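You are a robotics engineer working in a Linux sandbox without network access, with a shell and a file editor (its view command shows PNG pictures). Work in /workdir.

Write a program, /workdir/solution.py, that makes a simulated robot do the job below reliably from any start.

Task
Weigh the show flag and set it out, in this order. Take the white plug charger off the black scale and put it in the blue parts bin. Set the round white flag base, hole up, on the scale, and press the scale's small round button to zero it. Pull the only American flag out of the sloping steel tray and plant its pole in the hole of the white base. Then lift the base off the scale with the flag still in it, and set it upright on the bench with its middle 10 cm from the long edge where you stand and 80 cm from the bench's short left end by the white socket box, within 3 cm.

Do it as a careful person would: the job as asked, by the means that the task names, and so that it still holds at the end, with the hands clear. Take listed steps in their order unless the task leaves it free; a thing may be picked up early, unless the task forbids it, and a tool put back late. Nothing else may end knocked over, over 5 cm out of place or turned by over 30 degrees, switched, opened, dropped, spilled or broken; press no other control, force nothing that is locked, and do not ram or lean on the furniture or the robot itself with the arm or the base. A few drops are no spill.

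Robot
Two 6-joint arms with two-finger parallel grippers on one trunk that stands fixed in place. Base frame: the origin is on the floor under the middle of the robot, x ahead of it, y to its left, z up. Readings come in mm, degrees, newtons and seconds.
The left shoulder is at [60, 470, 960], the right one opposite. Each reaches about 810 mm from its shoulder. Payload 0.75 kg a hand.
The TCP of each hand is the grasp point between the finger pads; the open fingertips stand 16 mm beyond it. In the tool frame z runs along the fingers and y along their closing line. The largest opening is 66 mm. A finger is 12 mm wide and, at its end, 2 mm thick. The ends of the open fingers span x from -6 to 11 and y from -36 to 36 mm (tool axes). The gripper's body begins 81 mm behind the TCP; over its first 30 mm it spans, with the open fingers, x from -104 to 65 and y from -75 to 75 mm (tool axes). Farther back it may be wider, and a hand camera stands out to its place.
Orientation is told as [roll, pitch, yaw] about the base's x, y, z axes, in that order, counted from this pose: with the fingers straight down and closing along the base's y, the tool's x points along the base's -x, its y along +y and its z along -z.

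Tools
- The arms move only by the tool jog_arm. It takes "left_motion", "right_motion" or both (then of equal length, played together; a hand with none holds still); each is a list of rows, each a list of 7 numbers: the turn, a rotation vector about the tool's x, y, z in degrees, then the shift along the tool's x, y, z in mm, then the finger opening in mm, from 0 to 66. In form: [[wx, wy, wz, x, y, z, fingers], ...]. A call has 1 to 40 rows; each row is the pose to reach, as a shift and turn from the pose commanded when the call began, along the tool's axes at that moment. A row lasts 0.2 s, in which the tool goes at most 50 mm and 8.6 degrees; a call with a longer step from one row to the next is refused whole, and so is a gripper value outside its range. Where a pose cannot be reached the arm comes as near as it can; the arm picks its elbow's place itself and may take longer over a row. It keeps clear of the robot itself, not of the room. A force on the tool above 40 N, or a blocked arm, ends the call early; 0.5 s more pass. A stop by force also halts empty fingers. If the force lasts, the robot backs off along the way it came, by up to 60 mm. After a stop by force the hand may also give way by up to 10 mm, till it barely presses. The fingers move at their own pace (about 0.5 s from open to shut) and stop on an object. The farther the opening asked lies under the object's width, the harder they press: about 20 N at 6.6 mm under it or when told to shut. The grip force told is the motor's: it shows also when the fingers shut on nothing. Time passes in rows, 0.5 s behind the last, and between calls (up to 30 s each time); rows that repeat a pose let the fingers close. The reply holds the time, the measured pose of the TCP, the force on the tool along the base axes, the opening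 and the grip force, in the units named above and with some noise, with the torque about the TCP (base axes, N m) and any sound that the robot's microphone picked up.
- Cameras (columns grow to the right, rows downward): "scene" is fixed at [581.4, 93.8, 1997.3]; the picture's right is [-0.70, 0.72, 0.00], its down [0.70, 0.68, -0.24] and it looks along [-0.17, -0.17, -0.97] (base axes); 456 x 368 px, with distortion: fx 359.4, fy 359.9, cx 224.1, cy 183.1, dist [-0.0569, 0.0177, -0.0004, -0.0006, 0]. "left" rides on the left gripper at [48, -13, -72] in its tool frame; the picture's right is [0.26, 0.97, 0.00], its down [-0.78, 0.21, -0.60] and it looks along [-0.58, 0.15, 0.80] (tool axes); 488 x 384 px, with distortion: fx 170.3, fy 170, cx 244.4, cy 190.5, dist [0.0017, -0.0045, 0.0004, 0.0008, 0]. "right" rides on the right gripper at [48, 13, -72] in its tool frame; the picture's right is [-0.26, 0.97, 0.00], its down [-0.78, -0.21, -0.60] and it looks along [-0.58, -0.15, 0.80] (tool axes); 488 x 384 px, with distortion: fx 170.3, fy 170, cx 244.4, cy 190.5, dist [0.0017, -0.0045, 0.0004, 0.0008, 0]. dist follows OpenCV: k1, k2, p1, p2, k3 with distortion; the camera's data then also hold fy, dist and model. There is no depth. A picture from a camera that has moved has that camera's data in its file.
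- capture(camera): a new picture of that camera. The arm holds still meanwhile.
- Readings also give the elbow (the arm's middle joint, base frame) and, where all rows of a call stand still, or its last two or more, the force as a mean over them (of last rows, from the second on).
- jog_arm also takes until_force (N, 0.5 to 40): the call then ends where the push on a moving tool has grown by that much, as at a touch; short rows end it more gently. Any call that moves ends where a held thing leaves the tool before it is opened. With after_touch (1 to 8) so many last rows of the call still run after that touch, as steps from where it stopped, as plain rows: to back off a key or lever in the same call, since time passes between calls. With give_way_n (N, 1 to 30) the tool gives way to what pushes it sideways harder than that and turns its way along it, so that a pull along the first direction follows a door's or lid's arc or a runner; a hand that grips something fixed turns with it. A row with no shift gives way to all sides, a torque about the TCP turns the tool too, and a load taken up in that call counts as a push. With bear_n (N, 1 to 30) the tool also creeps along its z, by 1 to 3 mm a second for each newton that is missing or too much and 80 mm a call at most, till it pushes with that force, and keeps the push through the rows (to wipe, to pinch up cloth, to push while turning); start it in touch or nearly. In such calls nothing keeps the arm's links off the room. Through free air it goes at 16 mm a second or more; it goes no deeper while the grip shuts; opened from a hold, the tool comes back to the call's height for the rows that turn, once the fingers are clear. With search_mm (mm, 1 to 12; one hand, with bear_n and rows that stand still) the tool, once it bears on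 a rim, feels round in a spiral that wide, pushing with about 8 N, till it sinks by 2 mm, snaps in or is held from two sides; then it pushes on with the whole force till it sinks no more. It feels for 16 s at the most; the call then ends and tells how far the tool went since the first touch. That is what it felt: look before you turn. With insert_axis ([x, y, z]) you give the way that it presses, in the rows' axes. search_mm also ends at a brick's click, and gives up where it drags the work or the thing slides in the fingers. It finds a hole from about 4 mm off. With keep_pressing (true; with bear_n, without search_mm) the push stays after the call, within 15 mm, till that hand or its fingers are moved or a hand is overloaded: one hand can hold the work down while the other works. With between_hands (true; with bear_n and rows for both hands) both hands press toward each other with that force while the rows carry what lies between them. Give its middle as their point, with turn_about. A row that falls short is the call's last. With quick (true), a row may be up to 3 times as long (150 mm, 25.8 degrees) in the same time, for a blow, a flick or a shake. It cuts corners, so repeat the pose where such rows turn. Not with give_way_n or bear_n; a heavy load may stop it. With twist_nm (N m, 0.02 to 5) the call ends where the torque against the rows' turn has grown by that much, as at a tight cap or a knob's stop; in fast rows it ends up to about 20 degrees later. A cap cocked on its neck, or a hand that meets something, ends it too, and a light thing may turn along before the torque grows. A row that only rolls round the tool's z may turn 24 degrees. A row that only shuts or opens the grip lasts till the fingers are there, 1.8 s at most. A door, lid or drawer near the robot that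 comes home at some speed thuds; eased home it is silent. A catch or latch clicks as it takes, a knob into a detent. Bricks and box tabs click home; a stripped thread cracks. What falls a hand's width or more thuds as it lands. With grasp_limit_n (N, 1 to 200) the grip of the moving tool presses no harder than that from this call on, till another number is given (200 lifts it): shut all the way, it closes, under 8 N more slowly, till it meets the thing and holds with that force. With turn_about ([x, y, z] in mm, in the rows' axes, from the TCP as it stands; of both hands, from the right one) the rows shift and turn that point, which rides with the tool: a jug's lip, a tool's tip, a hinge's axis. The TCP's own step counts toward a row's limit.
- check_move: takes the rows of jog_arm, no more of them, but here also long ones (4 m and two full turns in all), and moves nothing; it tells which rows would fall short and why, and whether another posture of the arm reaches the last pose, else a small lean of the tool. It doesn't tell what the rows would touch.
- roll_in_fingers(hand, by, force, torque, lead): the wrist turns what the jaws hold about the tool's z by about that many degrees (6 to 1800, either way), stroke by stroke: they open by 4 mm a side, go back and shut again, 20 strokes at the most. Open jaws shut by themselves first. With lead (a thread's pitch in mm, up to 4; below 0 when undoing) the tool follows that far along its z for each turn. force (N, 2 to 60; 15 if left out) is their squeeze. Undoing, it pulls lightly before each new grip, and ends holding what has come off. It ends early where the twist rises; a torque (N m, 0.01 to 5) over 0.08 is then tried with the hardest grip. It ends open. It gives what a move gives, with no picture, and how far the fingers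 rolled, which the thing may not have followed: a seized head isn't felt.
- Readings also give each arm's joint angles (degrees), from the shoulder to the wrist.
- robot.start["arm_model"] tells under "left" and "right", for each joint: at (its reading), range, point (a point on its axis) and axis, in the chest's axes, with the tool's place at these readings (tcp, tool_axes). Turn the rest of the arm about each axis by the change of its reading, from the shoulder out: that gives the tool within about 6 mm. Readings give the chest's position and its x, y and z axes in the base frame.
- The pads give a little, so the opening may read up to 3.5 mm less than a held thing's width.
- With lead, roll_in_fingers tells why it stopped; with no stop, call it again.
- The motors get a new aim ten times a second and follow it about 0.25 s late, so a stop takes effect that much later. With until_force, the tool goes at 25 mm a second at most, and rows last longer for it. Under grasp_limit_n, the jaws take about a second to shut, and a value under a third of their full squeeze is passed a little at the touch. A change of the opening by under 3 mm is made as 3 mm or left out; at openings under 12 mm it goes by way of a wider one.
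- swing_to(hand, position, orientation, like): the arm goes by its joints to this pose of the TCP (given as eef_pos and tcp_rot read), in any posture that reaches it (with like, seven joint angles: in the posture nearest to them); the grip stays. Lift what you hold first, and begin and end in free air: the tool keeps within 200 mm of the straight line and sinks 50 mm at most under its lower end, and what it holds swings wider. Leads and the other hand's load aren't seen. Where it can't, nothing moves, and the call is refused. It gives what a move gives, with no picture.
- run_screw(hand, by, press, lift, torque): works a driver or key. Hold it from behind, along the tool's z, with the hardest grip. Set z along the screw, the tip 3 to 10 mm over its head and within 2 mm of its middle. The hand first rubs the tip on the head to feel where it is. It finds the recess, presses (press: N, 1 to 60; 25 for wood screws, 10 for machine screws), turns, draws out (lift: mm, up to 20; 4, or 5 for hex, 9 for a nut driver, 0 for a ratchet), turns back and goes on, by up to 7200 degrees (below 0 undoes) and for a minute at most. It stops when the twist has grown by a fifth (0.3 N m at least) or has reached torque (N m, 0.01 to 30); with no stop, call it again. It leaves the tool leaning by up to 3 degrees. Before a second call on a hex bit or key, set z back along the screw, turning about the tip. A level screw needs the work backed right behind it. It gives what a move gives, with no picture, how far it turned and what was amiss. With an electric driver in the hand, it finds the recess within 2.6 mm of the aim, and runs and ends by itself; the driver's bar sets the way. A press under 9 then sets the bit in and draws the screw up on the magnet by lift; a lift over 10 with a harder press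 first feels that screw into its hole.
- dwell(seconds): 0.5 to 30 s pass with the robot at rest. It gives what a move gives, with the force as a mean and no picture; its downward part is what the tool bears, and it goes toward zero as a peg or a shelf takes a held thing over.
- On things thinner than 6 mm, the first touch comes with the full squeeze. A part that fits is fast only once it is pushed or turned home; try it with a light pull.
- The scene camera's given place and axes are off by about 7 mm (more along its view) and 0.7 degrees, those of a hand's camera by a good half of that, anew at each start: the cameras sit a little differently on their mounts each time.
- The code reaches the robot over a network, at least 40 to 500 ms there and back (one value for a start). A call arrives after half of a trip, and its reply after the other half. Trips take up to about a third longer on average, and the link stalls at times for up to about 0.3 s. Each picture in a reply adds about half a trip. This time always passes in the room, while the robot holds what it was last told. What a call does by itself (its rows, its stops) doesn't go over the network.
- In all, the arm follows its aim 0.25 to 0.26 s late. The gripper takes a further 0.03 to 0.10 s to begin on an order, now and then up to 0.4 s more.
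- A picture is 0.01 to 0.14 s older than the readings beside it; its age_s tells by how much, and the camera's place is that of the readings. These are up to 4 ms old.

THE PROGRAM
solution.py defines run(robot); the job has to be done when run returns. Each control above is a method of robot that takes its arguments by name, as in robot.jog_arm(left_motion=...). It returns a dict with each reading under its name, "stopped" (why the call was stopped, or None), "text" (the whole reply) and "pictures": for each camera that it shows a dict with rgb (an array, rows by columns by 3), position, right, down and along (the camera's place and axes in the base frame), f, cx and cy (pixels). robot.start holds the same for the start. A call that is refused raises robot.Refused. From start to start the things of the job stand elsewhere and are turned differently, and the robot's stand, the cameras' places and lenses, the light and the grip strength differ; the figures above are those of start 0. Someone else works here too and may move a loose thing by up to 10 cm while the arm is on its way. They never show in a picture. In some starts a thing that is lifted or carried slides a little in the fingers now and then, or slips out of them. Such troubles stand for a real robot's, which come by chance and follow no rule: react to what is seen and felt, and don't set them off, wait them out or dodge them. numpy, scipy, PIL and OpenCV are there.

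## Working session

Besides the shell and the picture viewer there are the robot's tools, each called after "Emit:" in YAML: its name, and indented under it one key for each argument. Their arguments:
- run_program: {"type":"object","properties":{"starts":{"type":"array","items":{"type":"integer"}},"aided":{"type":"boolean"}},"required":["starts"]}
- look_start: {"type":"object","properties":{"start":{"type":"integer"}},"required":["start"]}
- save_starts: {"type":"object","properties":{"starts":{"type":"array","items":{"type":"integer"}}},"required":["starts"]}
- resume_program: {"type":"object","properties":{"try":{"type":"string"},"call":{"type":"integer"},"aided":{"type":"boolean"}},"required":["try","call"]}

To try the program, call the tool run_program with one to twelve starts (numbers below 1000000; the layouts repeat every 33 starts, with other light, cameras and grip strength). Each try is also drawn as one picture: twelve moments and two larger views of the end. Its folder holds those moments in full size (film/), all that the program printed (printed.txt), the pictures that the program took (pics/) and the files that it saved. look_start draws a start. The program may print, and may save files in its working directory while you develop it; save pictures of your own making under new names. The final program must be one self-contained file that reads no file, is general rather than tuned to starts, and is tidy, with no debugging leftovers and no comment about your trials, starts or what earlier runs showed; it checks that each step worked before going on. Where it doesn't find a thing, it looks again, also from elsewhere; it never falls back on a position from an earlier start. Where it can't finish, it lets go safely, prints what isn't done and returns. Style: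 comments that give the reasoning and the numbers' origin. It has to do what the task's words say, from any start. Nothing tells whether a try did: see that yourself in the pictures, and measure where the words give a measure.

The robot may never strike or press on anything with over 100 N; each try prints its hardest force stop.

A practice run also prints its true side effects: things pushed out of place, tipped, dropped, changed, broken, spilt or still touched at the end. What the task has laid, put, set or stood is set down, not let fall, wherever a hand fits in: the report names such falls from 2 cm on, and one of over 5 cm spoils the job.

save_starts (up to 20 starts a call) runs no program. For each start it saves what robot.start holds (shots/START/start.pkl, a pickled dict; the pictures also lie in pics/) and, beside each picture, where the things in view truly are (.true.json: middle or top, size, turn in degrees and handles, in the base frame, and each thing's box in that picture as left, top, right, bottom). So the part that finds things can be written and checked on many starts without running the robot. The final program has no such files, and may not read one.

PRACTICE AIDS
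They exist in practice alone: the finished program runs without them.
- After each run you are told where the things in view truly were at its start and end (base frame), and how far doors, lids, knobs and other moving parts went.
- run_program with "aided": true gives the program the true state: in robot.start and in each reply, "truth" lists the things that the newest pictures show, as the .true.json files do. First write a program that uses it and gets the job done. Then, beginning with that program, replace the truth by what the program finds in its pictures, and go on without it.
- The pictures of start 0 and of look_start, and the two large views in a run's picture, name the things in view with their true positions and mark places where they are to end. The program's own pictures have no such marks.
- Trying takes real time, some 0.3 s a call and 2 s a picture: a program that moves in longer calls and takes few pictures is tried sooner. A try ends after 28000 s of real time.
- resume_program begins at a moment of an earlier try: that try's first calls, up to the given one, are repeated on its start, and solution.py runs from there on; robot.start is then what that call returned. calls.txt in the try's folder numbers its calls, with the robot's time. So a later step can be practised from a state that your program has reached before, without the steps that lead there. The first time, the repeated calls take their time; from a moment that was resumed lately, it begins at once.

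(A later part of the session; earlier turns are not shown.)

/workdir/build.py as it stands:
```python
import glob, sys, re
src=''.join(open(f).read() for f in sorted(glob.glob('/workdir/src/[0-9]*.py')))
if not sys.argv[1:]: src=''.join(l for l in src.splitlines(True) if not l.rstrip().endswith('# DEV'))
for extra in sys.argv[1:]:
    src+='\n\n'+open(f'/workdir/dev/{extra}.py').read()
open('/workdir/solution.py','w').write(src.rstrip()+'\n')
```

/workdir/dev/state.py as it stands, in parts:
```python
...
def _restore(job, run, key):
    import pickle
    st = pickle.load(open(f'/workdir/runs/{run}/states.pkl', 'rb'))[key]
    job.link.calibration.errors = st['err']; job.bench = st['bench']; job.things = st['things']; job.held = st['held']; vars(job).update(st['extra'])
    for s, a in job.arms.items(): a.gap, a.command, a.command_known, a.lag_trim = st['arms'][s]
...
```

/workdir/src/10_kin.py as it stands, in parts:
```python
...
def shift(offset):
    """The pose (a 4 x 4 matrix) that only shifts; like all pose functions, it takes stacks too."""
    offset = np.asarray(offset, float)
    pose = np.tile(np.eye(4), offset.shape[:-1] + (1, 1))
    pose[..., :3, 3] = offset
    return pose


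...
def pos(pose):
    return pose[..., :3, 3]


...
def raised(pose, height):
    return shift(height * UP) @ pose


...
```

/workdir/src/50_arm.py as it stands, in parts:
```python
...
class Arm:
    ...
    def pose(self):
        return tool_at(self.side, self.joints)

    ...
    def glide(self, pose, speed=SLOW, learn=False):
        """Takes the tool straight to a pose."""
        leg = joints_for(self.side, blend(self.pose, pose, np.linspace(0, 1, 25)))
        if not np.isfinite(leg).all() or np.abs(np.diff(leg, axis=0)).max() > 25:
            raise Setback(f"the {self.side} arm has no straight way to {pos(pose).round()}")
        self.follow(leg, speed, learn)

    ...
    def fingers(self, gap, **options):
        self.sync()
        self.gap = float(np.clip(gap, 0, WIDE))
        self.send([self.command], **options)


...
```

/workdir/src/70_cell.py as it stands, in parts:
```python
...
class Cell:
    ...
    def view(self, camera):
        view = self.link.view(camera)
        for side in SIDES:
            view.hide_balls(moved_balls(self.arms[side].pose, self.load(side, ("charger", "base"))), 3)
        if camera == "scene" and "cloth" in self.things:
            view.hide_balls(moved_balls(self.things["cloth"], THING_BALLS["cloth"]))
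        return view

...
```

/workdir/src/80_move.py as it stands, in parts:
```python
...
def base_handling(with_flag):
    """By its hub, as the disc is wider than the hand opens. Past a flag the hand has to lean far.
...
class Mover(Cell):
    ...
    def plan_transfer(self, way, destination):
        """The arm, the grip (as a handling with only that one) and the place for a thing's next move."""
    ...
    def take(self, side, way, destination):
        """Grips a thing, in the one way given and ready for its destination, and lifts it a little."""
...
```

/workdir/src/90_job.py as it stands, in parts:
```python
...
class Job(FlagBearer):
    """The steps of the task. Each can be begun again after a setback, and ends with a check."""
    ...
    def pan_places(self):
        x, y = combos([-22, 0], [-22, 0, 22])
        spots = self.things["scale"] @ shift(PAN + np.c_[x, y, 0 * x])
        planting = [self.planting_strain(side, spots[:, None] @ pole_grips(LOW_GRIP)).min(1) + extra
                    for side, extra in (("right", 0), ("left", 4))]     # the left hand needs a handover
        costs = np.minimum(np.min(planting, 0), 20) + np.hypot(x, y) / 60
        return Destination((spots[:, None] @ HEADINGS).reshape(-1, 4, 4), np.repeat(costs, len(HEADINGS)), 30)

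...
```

Emit:
run_program:
  starts: [0,13,8,11]
  aided: true

```text
start 0: the program ran to its end; ended at 510 s after 217 calls; force stops 0; side effects: none; picture: runs/039_start0/film.png
truly, at the start (base frame, mm): plug charger middle [569.0, 220.0, 820.0], turned 90.0 degrees; parts bin middle [487.0, 383.0, 822.0], turned -86.0 degrees; flag desk stand middle [533.0, 37.0, 806.0], turned 59.0 degrees; kitchen scale pan top [597.0, 200.0, 808.0], turned -90.0 degrees; kitchen scale tare button middle [493.0, 145.0, 809.0], slid to -0.0 (shut 0.0, open 2.0); small american flag middle [539.0, -280.0, 1082.0], turned -57.0 degrees; white stand's hole top [533.0, 37.0, 797.0], turned 59.0 degrees; demo bench top [710.0, 160.0, 790.0], turned 90.0 degrees; flag cloth middle [500.0, -328.0, 1110.0], its own corners [[541.0, -286.0, 1093.0], [463.0, -361.0, 1035.0], [428.0, -297.0, 1094.0], [540.0, -310.0, 1191.0]], 41% lying open; locating pin middle [524.0, -418.0, 951.0], turned 90.0 degrees; locating pin middle [524.0, -434.0, 947.0], turned 90.0 degrees; locating pin middle [524.0, -450.0, 943.0], turned 90.0 degrees; locating pin middle [524.0, -466.0, 939.0], turned 90.0 degrees; locating pin middle [524.0, -482.0, 934.0], turned 90.0 degrees; locating pin middle [557.0, -354.0, 968.0], turned 90.0 degrees
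truly, at the end (base frame, mm): plug charger middle [491.0, 389.0, 815.0], turned 102.0 degrees; parts bin middle [487.0, 383.0, 822.0], turned -86.0 degrees; flag desk stand middle [439.0, 44.0, 806.0], turned 104.0 degrees; kitchen scale pan top [597.0, 200.0, 808.0], turned -90.0 degrees; kitchen scale tare button middle [493.0, 145.0, 809.0], slid to -0.0 (shut 0.0, open 2.0); small american flag middle [445.0, 41.0, 937.0], turned 72.0 degrees; white stand's hole top [439.0, 44.0, 797.0], turned 104.0 degrees; demo bench top [710.0, 160.0, 790.0], turned 90.0 degrees; locating pin middle [557.0, -354.0, 968.0], turned 90.0 degrees; degreaser spray middle [410.0, 750.0, 925.0], turned -70.0 degrees; sponge bowl middle [410.0, 575.0, 815.0], turned 90.0 degrees
truly, parts that move: kitchen scale tare button slides from 0 (shut) to 2 (open) mm: -0 at the start, -0 to 2 on the way, -0 at the end; degreaser spray trigger turns from 0 (shut) to 20 (open) degrees: -0 at the start, -0 to -0 on the way, -0 at the end; turntable plate turns from 0 (shut) to 360 (open) degrees: 0.3 at the start, 0.3 to 0.3 on the way, 0.3 at the end
== [66] survey
white 1857
== [89] charger_to_bin
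== [112] base_to_scale
   [122] heard: click
zero 0.9268192
== [127] zero_scale
 pull -0 pull 8 pull 18 pull 27   foot 1 -0.1   foot 1 1.8
   sight base [1.48 1.53] foot [-1.09  1.01] rise 0.8 hi 0.0 dist 240 cross -89  -0.7 0.0/-4.0>-9.1  -0.8 -1.1/-19.0>-23.4
   deep 1 [array([-0.09, -0.05, 22.4 ]), array([-0.7 ,  0.47, 23.83])]
== [191] plant_flag
goal miss [ 5.4  -0.32  0.  ]
== [215] set_out
The job is done.
calls 217 pics 58 cpu 17

start 13: the program ran to its end; ended at 447 s after 254 calls; force stops 0; side effects: none; picture: runs/039_start13/film.png
truly, at the start (base frame, mm): plug charger middle [430.0, -161.0, 820.0], turned 90.0 degrees; parts bin middle [380.0, -31.0, 822.0], turned -90.0 degrees; flag desk stand middle [570.0, -356.0, 806.0], turned 73.0 degrees; kitchen scale pan top [458.0, -181.0, 808.0], turned -90.0 degrees; kitchen scale tare button middle [354.0, -236.0, 809.0], slid to -0.0 (shut 0.0, open 2.0); small american flag middle [490.0, -730.0, 1082.0], turned -57.0 degrees; white stand's hole top [570.0, -356.0, 797.0], turned 73.0 degrees; demo bench top [660.0, -290.0, 790.0], turned 90.0 degrees; degreaser spray trigger middle [347.0, 335.0, 1015.0], turned to -0.0 degrees (shut 0.0, open 20.0); degreaser spray middle [360.0, 300.0, 925.0], turned -70.0 degrees; flag cloth middle [450.0, -777.0, 1110.0], its own corners [[492.0, -736.0, 1093.0], [414.0, -811.0, 1035.0], [378.0, -747.0, 1094.0], [490.0, -760.0, 1191.0]], 41% lying open; lid middle [350.0, 620.0, 818.0], turned 100.0 degrees; flag cloth middle [674.0, 309.0, 968.0], its own corners [[715.0, 323.0, 949.0], [640.0, 285.0, 889.0], [633.0, 373.0, 940.0], [711.0, 321.0, 1050.0]], 37% lying open
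truly, at the end (base frame, mm): plug charger middle [384.0, -26.0, 816.0], turned 92.0 degrees; parts bin middle [380.0, -31.0, 822.0], turned -90.0 degrees; flag desk stand middle [389.0, -405.0, 806.0], turned 40.0 degrees; kitchen scale pan top [458.0, -181.0, 808.0], turned -90.0 degrees; kitchen scale tare button middle [354.0, -236.0, 809.0], slid to -0.0 (shut 0.0, open 2.0); small american flag middle [395.0, -406.0, 937.0], turned 7.0 degrees; white stand's hole top [389.0, -405.0, 797.0], turned 40.0 degrees; demo bench top [660.0, -290.0, 790.0], turned 90.0 degrees; flag cloth middle [406.0, -453.0, 971.0], its own corners [[399.0, -406.0, 949.0], [419.0, -504.0, 899.0], [339.0, -483.0, 943.0], [404.0, -408.0, 1050.0]], 48% lying open
truly, parts that move: kitchen scale tare button slides from 0 (shut) to 2 (open) mm: -0 at the start, -0 to 2 on the way, -0 at the end; degreaser spray trigger turns from 0 (shut) to 20 (open) degrees: -0 at the start, -0 to -0 on the way, -0 at the end; turntable plate turns from 0 (shut) to 360 (open) degrees: 0.3 at the start, 0.3 to 0.3 on the way, 0.3 at the end
== [59] survey
white 2249
== [79] charger_to_bin
== [100] base_to_scale
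   [108] heard: click
zero 0.014374546
zero 0.9269903
== [115] zero_scale
 pull 0 pull 4 pull 8 pull 11 pull 15 pull 19 pull 24 pull 28   foot 1 -0.5   foot 1 -1.0
   sight base [-0.17 -0.47] foot [ 1.15 -0.22] rise 0.2 hi -0.7 dist 293 cross 72  -0.8 -1.3/-0.5>-0.7
   sight base [0.42 1.21] foot [ 0.32 -0.03] rise -0.2 hi -0.7 dist 293 cross 73  0.3 0.5/-0.7>-0.8
   sight base [0.01 0.17] foot [ 1.1  -0.09] rise 0.2 hi -0.6 dist 293 cross 73  -0.9 -1.7/0.2>-0.7
   sight base [0.13 0.03] foot [-0.83  0.2 ] rise -0.1 hi -0.9 dist 293 cross 72  -1.0 -0.6/-0.6>-1.0
   sight base [0.72 0.82] foot [-0.    0.64] rise 0.2 hi -1.2 dist 293 cross 72  0.8 -0.0/-0.8>-0.9
   sight base [ 0.4  -0.36] foot [-0.19 -0.68] rise -0.6 hi -0.9 dist 293 cross 72  -0.4 1.2/-1.3>-1.5
   sight base [ 1.05 -0.25] foot [0.34 0.08] rise 0.4 hi -0.9 dist 294 cross 71  0.6 -0.5/-0.7>-0.9
   sight base [ 0.57 -0.25] foot [-0.44 -0.3 ] rise 0.1 hi -1.1 dist 294 cross 71  0.1 1.0/-0.7>-0.6
   sight base [0.58 0.06] foot [-0.28  0.18] rise -0.1 hi -0.9 dist 294 cross 70  0.3 -2.2/-3.0>-8.6  -0.2 -1.1/-20.0>-25.0
   deep 1 [array([-1.05, -2.13, 23.93]), array([-1.97, -2.7 , 26.51])]
== [233] plant_flag
goal miss [2.37 2.59 0.  ]
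== [252] set_out
The job is done.
calls 254 pics 73 cpu 18

start 8: the program ran to its end; ended at 473 s after 201 calls; force stops 0; side effects: none; picture: runs/039_start8/film.png
truly, at the start (base frame, mm): plug charger middle [537.0, 120.0, 820.0], turned 90.0 degrees; parts bin middle [441.0, 298.0, 822.0], turned 130.0 degrees; flag desk stand middle [502.0, -87.0, 806.0], turned 104.0 degrees; kitchen scale pan top [565.0, 100.0, 808.0], turned -90.0 degrees; kitchen scale tare button middle [461.0, 45.0, 809.0], slid to -0.0 (shut 0.0, open 2.0); small american flag middle [539.0, -380.0, 1082.0], turned -57.0 degrees; white stand's hole top [502.0, -87.0, 797.0], turned 104.0 degrees; demo bench top [710.0, 60.0, 790.0], turned 90.0 degrees; flag cloth middle [500.0, -428.0, 1110.0], its own corners [[541.0, -386.0, 1093.0], [463.0, -461.0, 1035.0], [428.0, -397.0, 1094.0], [540.0, -410.0, 1191.0]], 41% lying open; locating pin middle [524.0, -518.0, 951.0], turned 90.0 degrees; locating pin middle [524.0, -534.0, 947.0], turned 90.0 degrees; locating pin middle [524.0, -550.0, 943.0], turned 90.0 degrees; locating pin middle [524.0, -566.0, 939.0], turned 90.0 degrees; degreaser spray middle [410.0, 650.0, 925.0], turned -70.0 degrees; sponge bowl middle [410.0, 475.0, 815.0], turned 90.0 degrees; nut middle [442.0, 328.0, 798.0], turned -140.0 degrees
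truly, at the end (base frame, mm): plug charger middle [433.0, 312.0, 810.0], turned 119.0 degrees; parts bin middle [438.0, 298.0, 822.0], turned 131.0 degrees; flag desk stand middle [434.0, -59.0, 806.0], turned 80.0 degrees; kitchen scale pan top [565.0, 100.0, 808.0], turned -90.0 degrees; kitchen scale tare button middle [461.0, 45.0, 809.0], slid to -0.0 (shut 0.0, open 2.0); small american flag middle [437.0, -65.0, 937.0], turned 42.0 degrees; white stand's hole top [434.0, -59.0, 797.0], turned 80.0 degrees; demo bench top [710.0, 60.0, 790.0], turned 90.0 degrees; sponge bowl middle [410.0, 475.0, 815.0], turned 90.0 degrees
truly, parts that move: kitchen scale tare button slides from 0 (shut) to 2 (open) mm: -0 at the start, -0 to 2 on the way, -0 at the end; degreaser spray trigger turns from 0 (shut) to 20 (open) degrees: -0 at the start, -0 to -0 on the way, -0 at the end; turntable plate turns from 0 (shut) to 360 (open) degrees: 0.3 at the start, 0.3 to 0.3 on the way, 0.3 at the end
== [63] survey
white 1720
== [84] charger_to_bin
== [109] base_to_scale
   [118] heard: click
zero 0.9062705
== [123] zero_scale
 pull 0 pull 9 pull 16 pull 26   foot 1 0.4   foot 1 0.4
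   sight base [0.17 1.65] foot [2.68 1.17] rise -2.2 hi 0.6 dist 158 cross 100  -0.1 -0.3/-4.8>-5.3  -0.3 -0.6/-20.8>-19.3  1.5 1.0/-20.5>-22.5
   deep 1 [array([-0.78, -0.26, 24.49]), array([-1.34, -0.08, 23.98])]
== [174] plant_flag
goal miss [-3.57 -3.82  0.  ]
== [199] set_out
The job is done.
calls 201 pics 56 cpu 16

start 11: the program ran to its end; ended at 427 s after 225 calls; force stops 0; side effects: none; picture: runs/039_start11/film.png
truly, at the start (base frame, mm): plug charger middle [464.0, -230.0, 820.0], turned 90.0 degrees; parts bin middle [388.0, -75.0, 822.0], turned -98.0 degrees; flag desk stand middle [454.0, -398.0, 806.0], turned -24.0 degrees; kitchen scale pan top [492.0, -250.0, 808.0], turned -90.0 degrees; kitchen scale tare button middle [388.0, -305.0, 809.0], slid to -0.0 (shut 0.0, open 2.0); small american flag middle [490.0, -730.0, 1082.0], turned -57.0 degrees; white stand's hole top [454.0, -398.0, 797.0], turned -24.0 degrees; demo bench top [660.0, -290.0, 790.0], turned 90.0 degrees; degreaser spray trigger middle [347.0, 335.0, 1015.0], turned to -0.0 degrees (shut 0.0, open 20.0); degreaser spray middle [360.0, 300.0, 925.0], turned -70.0 degrees; lid middle [350.0, 620.0, 818.0], turned 100.0 degrees; flag cloth middle [674.0, 309.0, 968.0], its own corners [[715.0, 323.0, 949.0], [640.0, 285.0, 889.0], [633.0, 373.0, 940.0], [711.0, 321.0, 1050.0]], 37% lying open
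truly, at the end (base frame, mm): plug charger middle [390.0, -66.0, 817.0], turned 84.0 degrees; parts bin middle [388.0, -75.0, 822.0], turned -98.0 degrees; flag desk stand middle [390.0, -412.0, 806.0], turned -51.0 degrees; kitchen scale pan top [492.0, -250.0, 808.0], turned -90.0 degrees; kitchen scale tare button middle [388.0, -305.0, 809.0], slid to -0.0 (shut 0.0, open 2.0); small american flag middle [389.0, -418.0, 937.0], turned 2.0 degrees; white stand's hole top [390.0, -412.0, 797.0], turned -51.0 degrees; demo bench top [660.0, -290.0, 790.0], turned 90.0 degrees; flag cloth middle [395.0, -467.0, 969.0], its own corners [[394.0, -419.0, 949.0], [408.0, -517.0, 896.0], [327.0, -493.0, 938.0], [393.0, -425.0, 1051.0]], 48% lying open
truly, parts that move: kitchen scale tare button slides from 0 (shut) to 2 (open) mm: -0 at the start, -0 to 2 on the way, -0 at the end; degreaser spray trigger turns from 0 (shut) to 20 (open) degrees: -0 at the start, -0 to -0 on the way, -0 at the end; turntable plate turns from 0 (shut) to 360 (open) degrees: 0.3 at the start, 0.3 to 0.3 on the way, 0.3 at the end
== [60] survey
white 2146
== [81] charger_to_bin
   look_for base
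Setback: the base has been moved.
== [113] base_to_scale
   [122] heard: click
zero 0.07029744
zero 0.9400652
== [129] zero_scale
 pull -0! pull 2 pull 8 pull 14 pull 19 pull 26 pull 30   foot 1 -1.6   foot 1 -2.6
   sight base [0.08 2.16] foot [-3.13  0.86] rise 0.8 hi 0.6 dist 290 cross 65  1.5 -0.0/-1.5>-1.6
   sight base [0.11 2.04] foot [0.1  0.21] rise 0.1 hi 0.3 dist 289 cross 65  0.4 0.3/-1.2>-1.5
   sight base [0.72 0.34] foot [-0.22 -0.24] rise 0.8 hi 0.1 dist 289 cross 63  -0.3 -0.3/-0.8>-0.7
   sight base [0.42 0.44] foot [-0.44  0.49] rise -0.5 hi 0.4 dist 288 cross 64  0.5 0.8/-0.8>-6.1  -0.2 0.4/-20.3>-25.2
   deep 1 [array([ 1.58,  1.78, 24.16]), array([ 2.21, -0.44, 24.6 ])]
== [206] plant_flag
goal miss [ 3.91 -0.52  0.  ]
== [223] set_out
The job is done.
calls 225 pics 68 cpu 19
```

```bash
cd /workdir; cat > dev/t17.py <<'EOF'
def run(robot):
    job = Job(robot); _restore(job, '039_start0', 89)
    for a in job.arms.values(): a.command_known = False
    way = base_handling(False)
    side, chosen, place = job.plan_transfer(way, job.pan_places())
    job.take(side, chosen, place); arm = job.arms[side]
    print(side, arm.pose[:3, 2], pos(arm.pose))
    arm.fingers(arm.gap, grasp_limit_n=1.5)
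    arm.glide(raised(arm.pose, -20))
    try: arm.glide(shift([-20, 120, 0]) @ arm.pose)
    except Setback as e: print('SETBACK', e)
    print(pos(arm.pose), arm.width, job.link.reply['left_gripper_force']); job.link.view(side)
EOF
python build.py state t17 log
```

```text
(no output)
```

Emit:
resume_program:
  try: "039_start0"
  call: 89
  aided: true

```text
start 0: the program ran to its end; ended at 282 s after 19 calls; force stops 0; side effects: stand white is still touched; picture: runs/040_start0/film.png
truly, at the start (base frame, mm): plug charger middle [569.0, 220.0, 820.0], turned 90.0 degrees; parts bin middle [487.0, 383.0, 822.0], turned -86.0 degrees; flag desk stand middle [533.0, 37.0, 806.0], turned 59.0 degrees; kitchen scale pan top [597.0, 200.0, 808.0], turned -90.0 degrees; kitchen scale tare button middle [493.0, 145.0, 809.0], slid to -0.0 (shut 0.0, open 2.0); small american flag middle [539.0, -280.0, 1082.0], turned -57.0 degrees; white stand's hole top [533.0, 37.0, 797.0], turned 59.0 degrees; demo bench top [710.0, 160.0, 790.0], turned 90.0 degrees; flag cloth middle [500.0, -328.0, 1110.0], its own corners [[541.0, -286.0, 1093.0], [463.0, -361.0, 1035.0], [428.0, -297.0, 1094.0], [540.0, -310.0, 1191.0]], 41% lying open; locating pin middle [524.0, -418.0, 951.0], turned 90.0 degrees; locating pin middle [524.0, -434.0, 947.0], turned 90.0 degrees; locating pin middle [524.0, -450.0, 943.0], turned 90.0 degrees; locating pin middle [524.0, -466.0, 939.0], turned 90.0 degrees; locating pin middle [524.0, -482.0, 934.0], turned 90.0 degrees; locating pin middle [557.0, -354.0, 968.0], turned 90.0 degrees
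truly, at the end (base frame, mm): plug charger middle [491.0, 389.0, 815.0], turned 102.0 degrees; parts bin middle [487.0, 383.0, 822.0], turned -86.0 degrees; flag desk stand middle [514.0, 142.0, 814.0], turned 68.0 degrees; kitchen scale pan top [602.0, 230.0, 808.0], turned -103.0 degrees; kitchen scale tare button middle [489.0, 199.0, 809.0], slid to -0.0 (shut 0.0, open 2.0); small american flag middle [539.0, -280.0, 1082.0], turned -57.0 degrees; white stand's hole top [514.0, 140.0, 805.0], turned 68.0 degrees; demo bench top [710.0, 160.0, 790.0], turned 90.0 degrees; kitchen scale middle [585.0, 234.0, 799.0], turned -103.0 degrees; washer middle [518.0, 359.0, 795.0], turned 1.0 degrees; nut middle [467.0, 359.0, 798.0], turned 6.0 degrees; locating pin middle [752.0, 143.0, 845.0], turned 90.0 degrees; locating pin middle [752.0, 161.0, 845.0], turned 90.0 degrees; locating pin middle [752.0, 179.0, 845.0], turned 90.0 degrees; bolt middle [486.0, 398.0, 803.0], turned 4.0 degrees; pin block middle [770.0, 170.0, 803.0], turned 90.0 degrees
truly, parts that move: kitchen scale tare button slides from 0 (shut) to 2 (open) mm: -0 at the start, -0 to -0 on the way, -0 at the end; degreaser spray trigger turns from 0 (shut) to 20 (open) degrees: -0 at the start, -0 to -0 on the way, -0 at the end; turntable plate turns from 0 (shut) to 360 (open) degrees: 0.3 at the start, 0.3 to 0.3 on the way, 0.3 at the end
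left [ 0.49 -0.09 -0.87] [526.96  39.15 847.35]
[508.26 147.9  841.14] 15.9 2.1
calls 19 pics 4 cpu 1
```

```bash
cd /workdir; python build.py state log; awk 'length>120 && !/# DEV$/ {print FILENAME": "FNR": "length}' src/*.py
```

```text
src/20_world.py: 260: 126
src/35_find.py: 18: 121
src/35_find.py: 31: 121
src/35_find.py: 173: 122
src/70_cell.py: 191: 122
src/70_cell.py: 199: 124
src/80_move.py: 116: 121
src/80_move.py: 203: 123
src/90_job.py: 27: 123
src/90_job.py: 101: 124
src/90_job.py: 144: 121
```

Emit:
run_program:
  starts: [100,101,102,103,104,105,106,107]
  aided: true

```text
start 100: the program ran to its end; ended at 438 s after 185 calls; force stops 0; side effects: none; picture: runs/041_start100/film.png
truly, at the start (base frame, mm): plug charger middle [480.0, 86.0, 820.0], turned 90.0 degrees; parts bin middle [430.0, 216.0, 822.0], turned -90.0 degrees; flag desk stand middle [555.0, -126.0, 806.0], turned -102.0 degrees; kitchen scale pan top [508.0, 66.0, 808.0], turned -90.0 degrees; kitchen scale tare button middle [404.0, 11.0, 809.0], slid to -0.0 (shut 0.0, open 2.0); small american flag middle [539.0, -480.0, 1082.0], turned -57.0 degrees; white stand's hole top [555.0, -126.0, 797.0], turned -102.0 degrees; demo bench top [710.0, -40.0, 790.0], turned 90.0 degrees; degreaser spray trigger middle [397.0, 584.0, 1015.0], turned to -0.0 degrees (shut 0.0, open 20.0); degreaser spray middle [410.0, 550.0, 925.0], turned -70.0 degrees; sponge bowl middle [410.0, 375.0, 815.0], turned 90.0 degrees; flag cloth middle [500.0, -528.0, 1110.0], its own corners [[541.0, -486.0, 1093.0], [463.0, -561.0, 1035.0], [428.0, -497.0, 1094.0], [540.0, -510.0, 1191.0]], 41% lying open; display turntable plug middle [605.0, 579.0, 880.0], turned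 0.0 degrees; bolt middle [430.0, 231.0, 803.0], turned 0.0 degrees
truly, at the end (base frame, mm): plug charger middle [437.0, 220.0, 815.0], turned 83.0 degrees; parts bin middle [430.0, 216.0, 822.0], turned -90.0 degrees; flag desk stand middle [436.0, -154.0, 806.0], turned -108.0 degrees; kitchen scale pan top [508.0, 66.0, 808.0], turned -90.0 degrees; kitchen scale tare button middle [404.0, 11.0, 809.0], slid to -0.0 (shut 0.0, open 2.0); small american flag middle [439.0, -160.0, 937.0], turned 9.0 degrees; white stand's hole top [436.0, -154.0, 797.0], turned -108.0 degrees; demo bench top [710.0, -40.0, 790.0], turned 90.0 degrees; degreaser spray middle [410.0, 550.0, 925.0], turned -70.0 degrees; flag cloth middle [451.0, -207.0, 969.0], its own corners [[444.0, -160.0, 949.0], [468.0, -255.0, 896.0], [386.0, -240.0, 940.0], [446.0, -165.0, 1050.0]], 47% lying open
truly, parts that move: kitchen scale tare button slides from 0 (shut) to 2 (open) mm: -0 at the start, -0 to 2 on the way, -0 at the end; degreaser spray trigger turns from 0 (shut) to 20 (open) degrees: -0 at the start, -0 to -0 on the way, -0 at the end; turntable plate turns from 0 (shut) to 360 (open) degrees: 0.3 at the start, 0.3 to 0.3 on the way, 0.3 at the end
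== [59] survey
white 1950
== [80] charger_to_bin
   look_for base
== [103] base_to_scale
   [111] heard: click
zero 0.8924514
== [116] zero_scale
 pull -0 pull 8 pull 16 pull 24   foot 1 -0.4   foot 1 1.1
   sight base [1.   1.38] foot [2.11 0.22] rise -0.6 hi -0.8 dist 176 cross 97  -0.1 0.2/-3.4>-7.1  -0.0 0.0/-17.1>-23.4
   deep 2 [array([-0.12,  0.02, 22.98]), array([ 0.09, -0.28, 22.72])]
== [164] plant_flag
goal miss [-0.2   0.47  0.  ]
== [182] set_out
The job is done.
calls 185 pics 57 cpu 15

start 101: the program ran to its end; ended at 473 s after 214 calls; force stops 0; side effects: none; picture: runs/041_start101/film.png
truly, at the start (base frame, mm): plug charger middle [446.0, 120.0, 820.0], turned 90.0 degrees; parts bin middle [390.0, 308.0, 822.0], turned 102.0 degrees; flag desk stand middle [622.0, -69.0, 806.0], turned 126.0 degrees; kitchen scale pan top [474.0, 100.0, 808.0], turned -90.0 degrees; kitchen scale tare button middle [370.0, 45.0, 809.0], slid to -0.0 (shut 0.0, open 2.0); small american flag middle [539.0, -380.0, 1082.0], turned -57.0 degrees; white stand's hole top [622.0, -69.0, 797.0], turned 126.0 degrees; demo bench top [710.0, 60.0, 790.0], turned 90.0 degrees; flag cloth middle [500.0, -428.0, 1110.0], its own corners [[541.0, -386.0, 1093.0], [463.0, -461.0, 1035.0], [428.0, -397.0, 1094.0], [540.0, -410.0, 1191.0]], 41% lying open; locating pin middle [524.0, -518.0, 951.0], turned 90.0 degrees; locating pin middle [524.0, -534.0, 947.0], turned 90.0 degrees; locating pin middle [524.0, -550.0, 943.0], turned 90.0 degrees; locating pin middle [524.0, -566.0, 939.0], turned 90.0 degrees; degreaser spray middle [410.0, 650.0, 925.0], turned -70.0 degrees; locating pin middle [524.0, -582.0, 934.0], turned 90.0 degrees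; sponge bowl middle [410.0, 475.0, 815.0], turned 90.0 degrees
truly, at the end (base frame, mm): plug charger middle [386.0, 322.0, 809.0], turned 104.0 degrees; parts bin middle [390.0, 308.0, 822.0], turned 102.0 degrees; flag desk stand middle [437.0, -56.0, 806.0], turned 95.0 degrees; kitchen scale pan top [474.0, 100.0, 808.0], turned -90.0 degrees; kitchen scale tare button middle [370.0, 45.0, 809.0], slid to -0.0 (shut 0.0, open 2.0); small american flag middle [442.0, -60.0, 937.0], turned 24.0 degrees; white stand's hole top [437.0, -56.0, 797.0], turned 95.0 degrees; demo bench top [710.0, 60.0, 790.0], turned 90.0 degrees; degreaser spray middle [410.0, 650.0, 925.0], turned -70.0 degrees; sponge bowl middle [410.0, 475.0, 815.0], turned 90.0 degrees
truly, parts that move: kitchen scale tare button slides from 0 (shut) to 2 (open) mm: -0 at the start, -0 to 2 on the way, -0 at the end; degreaser spray trigger turns from 0 (shut) to 20 (open) degrees: -0 at the start, -0 to -0 on the way, -0 at the end; turntable plate turns from 0 (shut) to 360 (open) degrees: 0.3 at the start, 0.3 to 0.3 on the way, 0.3 at the end
== [59] survey
white 1777
== [82] charger_to_bin
== [106] base_to_scale
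   [118] heard: click
zero 0.92444634
== [123] zero_scale
 pull 0 pull 7 pull 15 pull 22 pull 29   foot 1 -1.5   foot 1 0.1
   sight base [-0.78  1.21] foot [0.28 0.29] rise 0.5 hi -0.4 dist 174 cross 93  -0.1 0.0/-0.3>0.8
   sight base [-0.36  1.36] foot [-0.07  0.12] rise 0.0 hi -0.5 dist 173 cross 93  1.4 0.3/0.8>0.8
   sight base [-0.27 -0.16] foot [-1.94 -1.56] rise 0.9 hi -0.3 dist 173 cross 92  -1.0 -0.6/-4.7>-6.9  0.4 2.4/-18.9>-22.9
   deep 1 [array([-1.92, -2.39, 24.  ]), array([ 2.11, -1.86, 20.66])]
== [186] plant_flag
goal miss [ 0.2  -3.15  0.  ]
== [212] set_out
The job is done.
calls 214 pics 60 cpu 22

start 102: the program ran to its end; ended at 1034 s after 315 calls; force stops 0; side effects: none; picture: runs/041_start102/film.png
truly, at the start (base frame, mm): plug charger middle [480.0, 198.0, 820.0], turned 90.0 degrees; parts bin middle [419.0, 328.0, 822.0], turned -92.0 degrees; flag desk stand middle [586.0, -91.0, 806.0], turned 7.0 degrees; kitchen scale pan top [508.0, 178.0, 808.0], turned -90.0 degrees; kitchen scale tare button middle [404.0, 123.0, 809.0], slid to -0.0 (shut 0.0, open 2.0); small american flag middle [539.0, -380.0, 1082.0], turned -57.0 degrees; white stand's hole top [586.0, -91.0, 797.0], turned 7.0 degrees; demo bench top [710.0, 60.0, 790.0], turned 90.0 degrees; flag cloth middle [500.0, -428.0, 1110.0], its own corners [[541.0, -386.0, 1093.0], [463.0, -461.0, 1035.0], [428.0, -397.0, 1094.0], [540.0, -410.0, 1191.0]], 41% lying open; locating pin middle [524.0, -518.0, 951.0], turned 90.0 degrees; locating pin middle [524.0, -550.0, 943.0], turned 90.0 degrees; locating pin middle [524.0, -566.0, 939.0], turned 90.0 degrees; degreaser spray middle [410.0, 650.0, 925.0], turned -70.0 degrees; locating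 pin middle [524.0, -582.0, 934.0], turned 90.0 degrees; sponge bowl middle [410.0, 475.0, 815.0], turned 90.0 degrees; bolt middle [419.0, 343.0, 803.0], turned -2.0 degrees
truly, at the end (base frame, mm): plug charger middle [480.0, 198.0, 820.0], turned 90.0 degrees; parts bin middle [419.0, 328.0, 822.0], turned -92.0 degrees; flag desk stand middle [586.0, -91.0, 806.0], turned 7.0 degrees; kitchen scale pan top [508.0, 178.0, 808.0], turned -90.0 degrees; kitchen scale tare button middle [404.0, 123.0, 809.0], slid to -0.0 (shut 0.0, open 2.0); small american flag middle [539.0, -380.0, 1082.0], turned -57.0 degrees; white stand's hole top [586.0, -91.0, 797.0], turned 7.0 degrees; demo bench top [710.0, 60.0, 790.0], turned 90.0 degrees; flag cloth middle [500.0, -428.0, 1110.0], its own corners [[541.0, -386.0, 1093.0], [463.0, -461.0, 1035.0], [428.0, -397.0, 1094.0], [540.0, -410.0, 1191.0]], 41% lying open; degreaser spray middle [410.0, 650.0, 925.0], turned -70.0 degrees; sponge bowl middle [410.0, 475.0, 815.0], turned 90.0 degrees
truly, parts that move: kitchen scale tare button slides from 0 (shut) to 2 (open) mm: -0 at the start, -0 to -0 on the way, -0 at the end; turntable plate turns from 0 (shut) to 360 (open) degrees: 0.3 at the start, 0.3 to 0.3 on the way, 0.3 at the end; degreaser spray trigger turns from 0 (shut) to 20 (open) degrees: -0 at the start, -0 to -0 on the way, -0 at the end
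Setback: the bench's edges are not to be seen.
Setback: the bench's edges are not to be seen.
Setback: the bench's edges are not to be seen.
Setback: the bench's edges are not to be seen.
== [299] survey
Setback: no arm can move the charger from where it is.
Setback: no arm can move the charger from where it is.
Setback: no arm can move the charger from where it is.
Setback: no arm can move the charger from where it is.
Setback: no arm can move the charger from where it is.
Setback: no arm can move the charger from where it is.
Not done: putting the charger into the bin; setting the base on the scale; zeroing the scale; planting the flag in the base; setting the base with the flag at its place on the bench.
calls 315 pics 122 cpu 137

start 103: the program ran to its end; ended at 460 s after 206 calls; force stops 0; side effects: none; picture: runs/041_start103/film.png
truly, at the start (base frame, mm): plug charger middle [485.0, 70.0, 820.0], turned 90.0 degrees; parts bin middle [476.0, 236.0, 822.0], turned -46.0 degrees; flag desk stand middle [512.0, -181.0, 806.0], turned 139.0 degrees; kitchen scale pan top [513.0, 50.0, 808.0], turned -90.0 degrees; kitchen scale tare button middle [409.0, -5.0, 809.0], slid to -0.0 (shut 0.0, open 2.0); small american flag middle [589.0, -430.0, 1082.0], turned -57.0 degrees; white stand's hole top [512.0, -181.0, 797.0], turned 139.0 degrees; demo bench top [760.0, 10.0, 790.0], turned 90.0 degrees; degreaser spray middle [460.0, 600.0, 925.0], turned -70.0 degrees; sponge bowl middle [460.0, 425.0, 815.0], turned 90.0 degrees
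truly, at the end (base frame, mm): plug charger middle [477.0, 245.0, 815.0], turned 116.0 degrees; parts bin middle [476.0, 236.0, 822.0], turned -46.0 degrees; flag desk stand middle [490.0, -105.0, 806.0], turned 174.0 degrees; kitchen scale pan top [513.0, 50.0, 808.0], turned -90.0 degrees; kitchen scale tare button middle [409.0, -5.0, 809.0], slid to -0.0 (shut 0.0, open 2.0); small american flag middle [486.0, -109.0, 937.0], turned -34.0 degrees; white stand's hole top [490.0, -105.0, 797.0], turned 174.0 degrees; demo bench top [760.0, 10.0, 790.0], turned 90.0 degrees; degreaser spray middle [460.0, 600.0, 925.0], turned -70.0 degrees
truly, parts that move: kitchen scale tare button slides from 0 (shut) to 2 (open) mm: -0 at the start, -0 to 2 on the way, -0 at the end; turntable plate turns from 0 (shut) to 360 (open) degrees: 0.3 at the start, 0.3 to 0.3 on the way, 0.3 at the end; degreaser spray trigger turns from 0 (shut) to 20 (open) degrees: -0 at the start, -0 to -0 on the way, -0 at the end
== [60] survey
white 1831
== [81] charger_to_bin
== [105] base_to_scale
   [112] heard: click
zero 0.9477145
== [117] zero_scale
 pull 0 pull 12 pull 18 pull 25   foot 1 1.9   foot 1 -2.6
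   sight base [0.62 0.66] foot [ 1.03 -0.02] rise 0.7 hi -0.7 dist 182 cross 86  0.4 0.6/0.5>-5.2  -0.1 -0.2/-21.8>-22.9
   deep 1 [array([-0.32, -0.88, 22.91]), array([ 0.76, -1.02, 23.8 ])]
== [165] plant_flag
   [177] STOP stopped in row 24 (right hand): the held thing left the tool; the commanded pose is now the measured one
Setback: right arm: stopped in row 24 (right hand): the held thing left the tool; the commanded pose is now the measured one.
   look_for base
goal miss [ 9.22 -1.04  0.  ]
== [203] set_out
The job is done.
calls 206 pics 62 cpu 17

start 104: the program ran to its end; ended at 438 s after 189 calls; force stops 0; side effects: none; picture: runs/041_start104/film.png
truly, at the start (base frame, mm): plug charger middle [559.0, 120.0, 820.0], turned 90.0 degrees; parts bin middle [465.0, 300.0, 822.0], turned -103.0 degrees; flag desk stand middle [493.0, -82.0, 806.0], turned 43.0 degrees; kitchen scale pan top [587.0, 100.0, 808.0], turned -90.0 degrees; kitchen scale tare button middle [483.0, 45.0, 809.0], slid to -0.0 (shut 0.0, open 2.0); small american flag middle [539.0, -380.0, 1082.0], turned -57.0 degrees; white stand's hole top [493.0, -82.0, 797.0], turned 43.0 degrees; demo bench top [710.0, 60.0, 790.0], turned 90.0 degrees; degreaser spray trigger middle [397.0, 685.0, 1015.0], turned to -0.0 degrees (shut 0.0, open 20.0); flag cloth middle [500.0, -427.0, 1110.0], its own corners [[542.0, -386.0, 1093.0], [463.0, -461.0, 1035.0], [428.0, -397.0, 1094.0], [540.0, -410.0, 1191.0]], 41% lying open; degreaser spray middle [410.0, 650.0, 925.0], turned -70.0 degrees; sponge bowl middle [410.0, 475.0, 815.0], turned 90.0 degrees
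truly, at the end (base frame, mm): plug charger middle [469.0, 302.0, 814.0], turned 79.0 degrees; parts bin middle [465.0, 300.0, 822.0], turned -103.0 degrees; flag desk stand middle [428.0, -54.0, 806.0], turned 81.0 degrees; kitchen scale pan top [587.0, 100.0, 808.0], turned -90.0 degrees; kitchen scale tare button middle [483.0, 45.0, 809.0], slid to -0.0 (shut 0.0, open 2.0); small american flag middle [433.0, -50.0, 937.0], turned 75.0 degrees; white stand's hole top [428.0, -54.0, 797.0], turned 81.0 degrees; demo bench top [710.0, 60.0, 790.0], turned 90.0 degrees; degreaser spray middle [410.0, 650.0, 925.0], turned -70.0 degrees; sponge bowl middle [410.0, 475.0, 815.0], turned 90.0 degrees
truly, parts that move: kitchen scale tare button slides from 0 (shut) to 2 (open) mm: -0 at the start, -0 to 2 on the way, -0 at the end; degreaser spray trigger turns from 0 (shut) to 20 (open) degrees: -0 at the start, -0 to -0 on the way, -0 at the end; turntable plate turns from 0 (shut) to 360 (open) degrees: 0.4 at the start, 0.4 to 0.4 on the way, 0.4 at the end
== [63] survey
white 2075
== [82] charger_to_bin
== [101] base_to_scale
   [108] heard: click
zero 0.91409415
== [113] zero_scale
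 pull 0 pull 9 pull 18 pull 25   foot 1 1.1   foot 1 -1.5
   sight base [0.79 0.48] foot [0.93 0.53] rise 0.8 hi -1.3 dist 178 cross 92  0.3 2.0/-0.4>-10.1  0.2 -0.8/-21.5>-23.1
   deep 1 [array([ 0.81,  0.03, 21.83])]
== [162] plant_flag
goal miss [-5.5 -1.3  0. ]
== [187] set_out
The job is done.
calls 189 pics 56 cpu 15

start 105: the program ran to its end; ended at 429 s after 195 calls; force stops 0; side effects: plug charger was let fall 2 cm into its place; picture: runs/041_start105/film.png
truly, at the start (base frame, mm): plug charger middle [520.0, 20.0, 820.0], turned 90.0 degrees; parts bin middle [469.0, 232.0, 822.0], turned 89.0 degrees; flag desk stand middle [572.0, -218.0, 806.0], turned -22.0 degrees; kitchen scale pan top [548.0, 0.0, 808.0], turned -90.0 degrees; kitchen scale tare button middle [444.0, -55.0, 809.0], slid to -0.0 (shut 0.0, open 2.0); small american flag middle [539.0, -480.0, 1082.0], turned -57.0 degrees; white stand's hole top [572.0, -218.0, 797.0], turned -22.0 degrees; demo bench top [710.0, -40.0, 790.0], turned 90.0 degrees; degreaser spray trigger middle [397.0, 585.0, 1015.0], turned to -0.0 degrees (shut 0.0, open 20.0); degreaser spray middle [410.0, 550.0, 925.0], turned -70.0 degrees; sponge bowl middle [410.0, 375.0, 815.0], turned 90.0 degrees; flag cloth middle [500.0, -527.0, 1110.0], its own corners [[542.0, -486.0, 1093.0], [463.0, -561.0, 1035.0], [428.0, -497.0, 1094.0], [540.0, -510.0, 1191.0]], 41% lying open; display turntable plug middle [605.0, 579.0, 880.0], turned 0.0 degrees; washer middle [444.0, 255.0, 795.0], turned 179.0 degrees
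truly, at the end (base frame, mm): plug charger middle [467.0, 245.0, 810.0], turned 79.0 degrees; parts bin middle [469.0, 232.0, 822.0], turned 89.0 degrees; flag desk stand middle [437.0, -152.0, 806.0], turned -18.0 degrees; kitchen scale pan top [548.0, 0.0, 808.0], turned -90.0 degrees; kitchen scale tare button middle [444.0, -55.0, 809.0], slid to -0.0 (shut 0.0, open 2.0); small american flag middle [440.0, -158.0, 937.0], turned 14.0 degrees; white stand's hole top [437.0, -152.0, 797.0], turned -18.0 degrees; demo bench top [710.0, -40.0, 790.0], turned 90.0 degrees; flag cloth middle [456.0, -204.0, 969.0], its own corners [[445.0, -157.0, 949.0], [478.0, -250.0, 895.0], [395.0, -243.0, 939.0], [447.0, -163.0, 1050.0]], 47% lying open
truly, parts that move: kitchen scale tare button slides from 0 (shut) to 2 (open) mm: -0 at the start, -0 to 2 on the way, -0 at the end; degreaser spray trigger turns from 0 (shut) to 20 (open) degrees: -0 at the start, -0 to -0 on the way, -0 at the end; turntable plate turns from 0 (shut) to 360 (open) degrees: 0.3 at the start, 0.3 to 0.3 on the way, 0.3 at the end
== [62] survey
white 1924
== [86] charger_to_bin
   look_for base
== [111] base_to_scale
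   [118] heard: click
zero 0.16595617
zero 0.9381084
== [125] zero_scale
 pull 0 pull 6 pull 14 pull 20 pull 26   foot 1 1.1   foot 1 0.1
   sight base [0.17 1.01] foot [1.42 0.01] rise -1.7 hi 0.8 dist 175 cross 95  -0.3 -0.0/-4.4>-7.7  0.0 1.6/-21.0>-24.3
   deep 2 [array([-0.79, -0.47, 24.51]), array([ 0.45, -0.52, 25.94])]
== [173] plant_flag
goal miss [0.33 3.79 0.  ]
== [192] set_out
The job is done.
calls 195 pics 58 cpu 15

start 106: the program ran to its end; ended at 424 s after 189 calls; force stops 0; side effects: none; picture: runs/041_start106/film.png
truly, at the start (base frame, mm): plug charger middle [480.0, 83.0, 820.0], turned 90.0 degrees; parts bin middle [430.0, 213.0, 822.0], turned -90.0 degrees; flag desk stand middle [415.0, -110.0, 806.0], turned -30.0 degrees; kitchen scale pan top [508.0, 63.0, 808.0], turned -90.0 degrees; kitchen scale tare button middle [404.0, 8.0, 809.0], slid to -0.0 (shut 0.0, open 2.0); small american flag middle [539.0, -480.0, 1082.0], turned -57.0 degrees; white stand's hole top [415.0, -110.0, 797.0], turned -30.0 degrees; demo bench top [710.0, -40.0, 790.0], turned 90.0 degrees; degreaser spray trigger middle [397.0, 584.0, 1015.0], turned to -0.0 degrees (shut 0.0, open 20.0); degreaser spray middle [410.0, 550.0, 925.0], turned -70.0 degrees; sponge bowl middle [410.0, 375.0, 815.0], turned 90.0 degrees; flag cloth middle [500.0, -528.0, 1110.0], its own corners [[541.0, -486.0, 1093.0], [463.0, -561.0, 1035.0], [428.0, -497.0, 1094.0], [540.0, -510.0, 1191.0]], 41% lying open; display turntable plug middle [605.0, 579.0, 880.0], turned 0.0 degrees; bolt middle [430.0, 228.0, 803.0], turned 0.0 degrees
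truly, at the end (base frame, mm): plug charger middle [437.0, 218.0, 815.0], turned 86.0 degrees; parts bin middle [430.0, 213.0, 822.0], turned -90.0 degrees; flag desk stand middle [432.0, -152.0, 806.0], turned -34.0 degrees; kitchen scale pan top [508.0, 63.0, 808.0], turned -90.0 degrees; kitchen scale tare button middle [404.0, 8.0, 809.0], slid to -0.0 (shut 0.0, open 2.0); small american flag middle [437.0, -154.0, 937.0], turned 11.0 degrees; white stand's hole top [432.0, -152.0, 797.0], turned -34.0 degrees; demo bench top [710.0, -40.0, 790.0], turned 90.0 degrees; degreaser spray middle [410.0, 550.0, 925.0], turned -70.0 degrees; flag cloth middle [450.0, -200.0, 970.0], its own corners [[441.0, -153.0, 949.0], [468.0, -250.0, 898.0], [386.0, -234.0, 941.0], [444.0, -156.0, 1051.0]], 47% lying open
truly, parts that move: kitchen scale tare button slides from 0 (shut) to 2 (open) mm: -0 at the start, -0 to 2 on the way, -0 at the end; degreaser spray trigger turns from 0 (shut) to 20 (open) degrees: -0 at the start, -0 to -0 on the way, -0 at the end; turntable plate turns from 0 (shut) to 360 (open) degrees: 0.3 at the start, 0.3 to 0.3 on the way, 0.3 at the end
== [61] survey
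white 2024
== [82] charger_to_bin
== [103] base_to_scale
   [110] heard: click
zero 0.8749394
== [115] zero_scale
 pull -0 pull 6 pull 12 pull 19 pull 25 pull 30   foot 1 1.6   foot 1 -2.5
   sight base [0.48 1.06] foot [-1.44 -0.71] rise 2.4 hi -1.3 dist 180 cross 89  -0.1 0.6/-5.0>-8.4  1.1 -1.2/-22.0>-22.0
   deep 1 [array([-0.67, -0.5 , 22.15]), array([-0.14,  0.99, 21.47])]
== [167] plant_flag
goal miss [-3.12  2.71 -0.  ]
== [186] set_out
The job is done.
calls 189 pics 56 cpu 15

start 107: the program ran to its end; ended at 507 s after 216 calls; force stops 0; side effects: none; picture: runs/041_start107/film.png
truly, at the start (base frame, mm): plug charger middle [537.0, 120.0, 820.0], turned 90.0 degrees; parts bin middle [441.0, 298.0, 822.0], turned 130.0 degrees; flag desk stand middle [502.0, -87.0, 806.0], turned 104.0 degrees; kitchen scale pan top [565.0, 100.0, 808.0], turned -90.0 degrees; kitchen scale tare button middle [461.0, 45.0, 809.0], slid to -0.0 (shut 0.0, open 2.0); small american flag middle [539.0, -380.0, 1082.0], turned -57.0 degrees; white stand's hole top [502.0, -87.0, 797.0], turned 104.0 degrees; demo bench top [710.0, 60.0, 790.0], turned 90.0 degrees; flag cloth middle [500.0, -428.0, 1110.0], its own corners [[541.0, -386.0, 1093.0], [463.0, -461.0, 1035.0], [428.0, -397.0, 1094.0], [540.0, -410.0, 1191.0]], 41% lying open; locating pin middle [524.0, -518.0, 951.0], turned 90.0 degrees; locating pin middle [524.0, -534.0, 947.0], turned 90.0 degrees; locating pin middle [524.0, -550.0, 943.0], turned 90.0 degrees; locating pin middle [524.0, -566.0, 939.0], turned 90.0 degrees; degreaser spray middle [410.0, 650.0, 925.0], turned -70.0 degrees; locating pin middle [524.0, -582.0, 934.0], turned 90.0 degrees; sponge bowl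 middle [410.0, 475.0, 815.0], turned 90.0 degrees
truly, at the end (base frame, mm): plug charger middle [435.0, 307.0, 814.0], turned 114.0 degrees; parts bin middle [438.0, 299.0, 822.0], turned 131.0 degrees; flag desk stand middle [440.0, -60.0, 806.0], turned 85.0 degrees; kitchen scale pan top [565.0, 100.0, 808.0], turned -90.0 degrees; kitchen scale tare button middle [461.0, 45.0, 809.0], slid to -0.0 (shut 0.0, open 2.0); small american flag middle [438.0, -65.0, 937.0], turned 29.0 degrees; white stand's hole top [440.0, -60.0, 797.0], turned 85.0 degrees; demo bench top [710.0, 60.0, 790.0], turned 90.0 degrees; degreaser spray middle [410.0, 650.0, 925.0], turned -70.0 degrees; sponge bowl middle [410.0, 475.0, 815.0], turned 90.0 degrees
truly, parts that move: kitchen scale tare button slides from 0 (shut) to 2 (open) mm: -0 at the start, -0 to 2 on the way, -0 at the end; degreaser spray trigger turns from 0 (shut) to 20 (open) degrees: -0 at the start, -0 to -0 on the way, -0 at the end; turntable plate turns from 0 (shut) to 360 (open) degrees: 0.3 at the start, 0.3 to 0.3 on the way, 0.3 at the end
== [66] survey
white 1776
== [86] charger_to_bin
   look_for base
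Setback: the base has been moved.
== [123] base_to_scale
   [135] heard: click
zero 0.90193444
== [140] zero_scale
 pull -0 pull 8 pull 16 pull 24   foot 1 0.1   foot 1 -2.9
   sight base [-0.61 -0.63] foot [-0.11 -0.55] rise 0.2 hi 0.0 dist 153 cross 98  0.3 -0.5/-3.7>-9.9  -0.2 -0.7/-20.6>-22.2
   deep 2 [array([-0.9 , -1.78, 22.99]), array([ 0.1 , -1.42, 21.54])]
== [187] plant_flag
goal miss [ 1.53 -2.7   0.  ]
== [213] set_out
The job is done.
calls 216 pics 61 cpu 16
```

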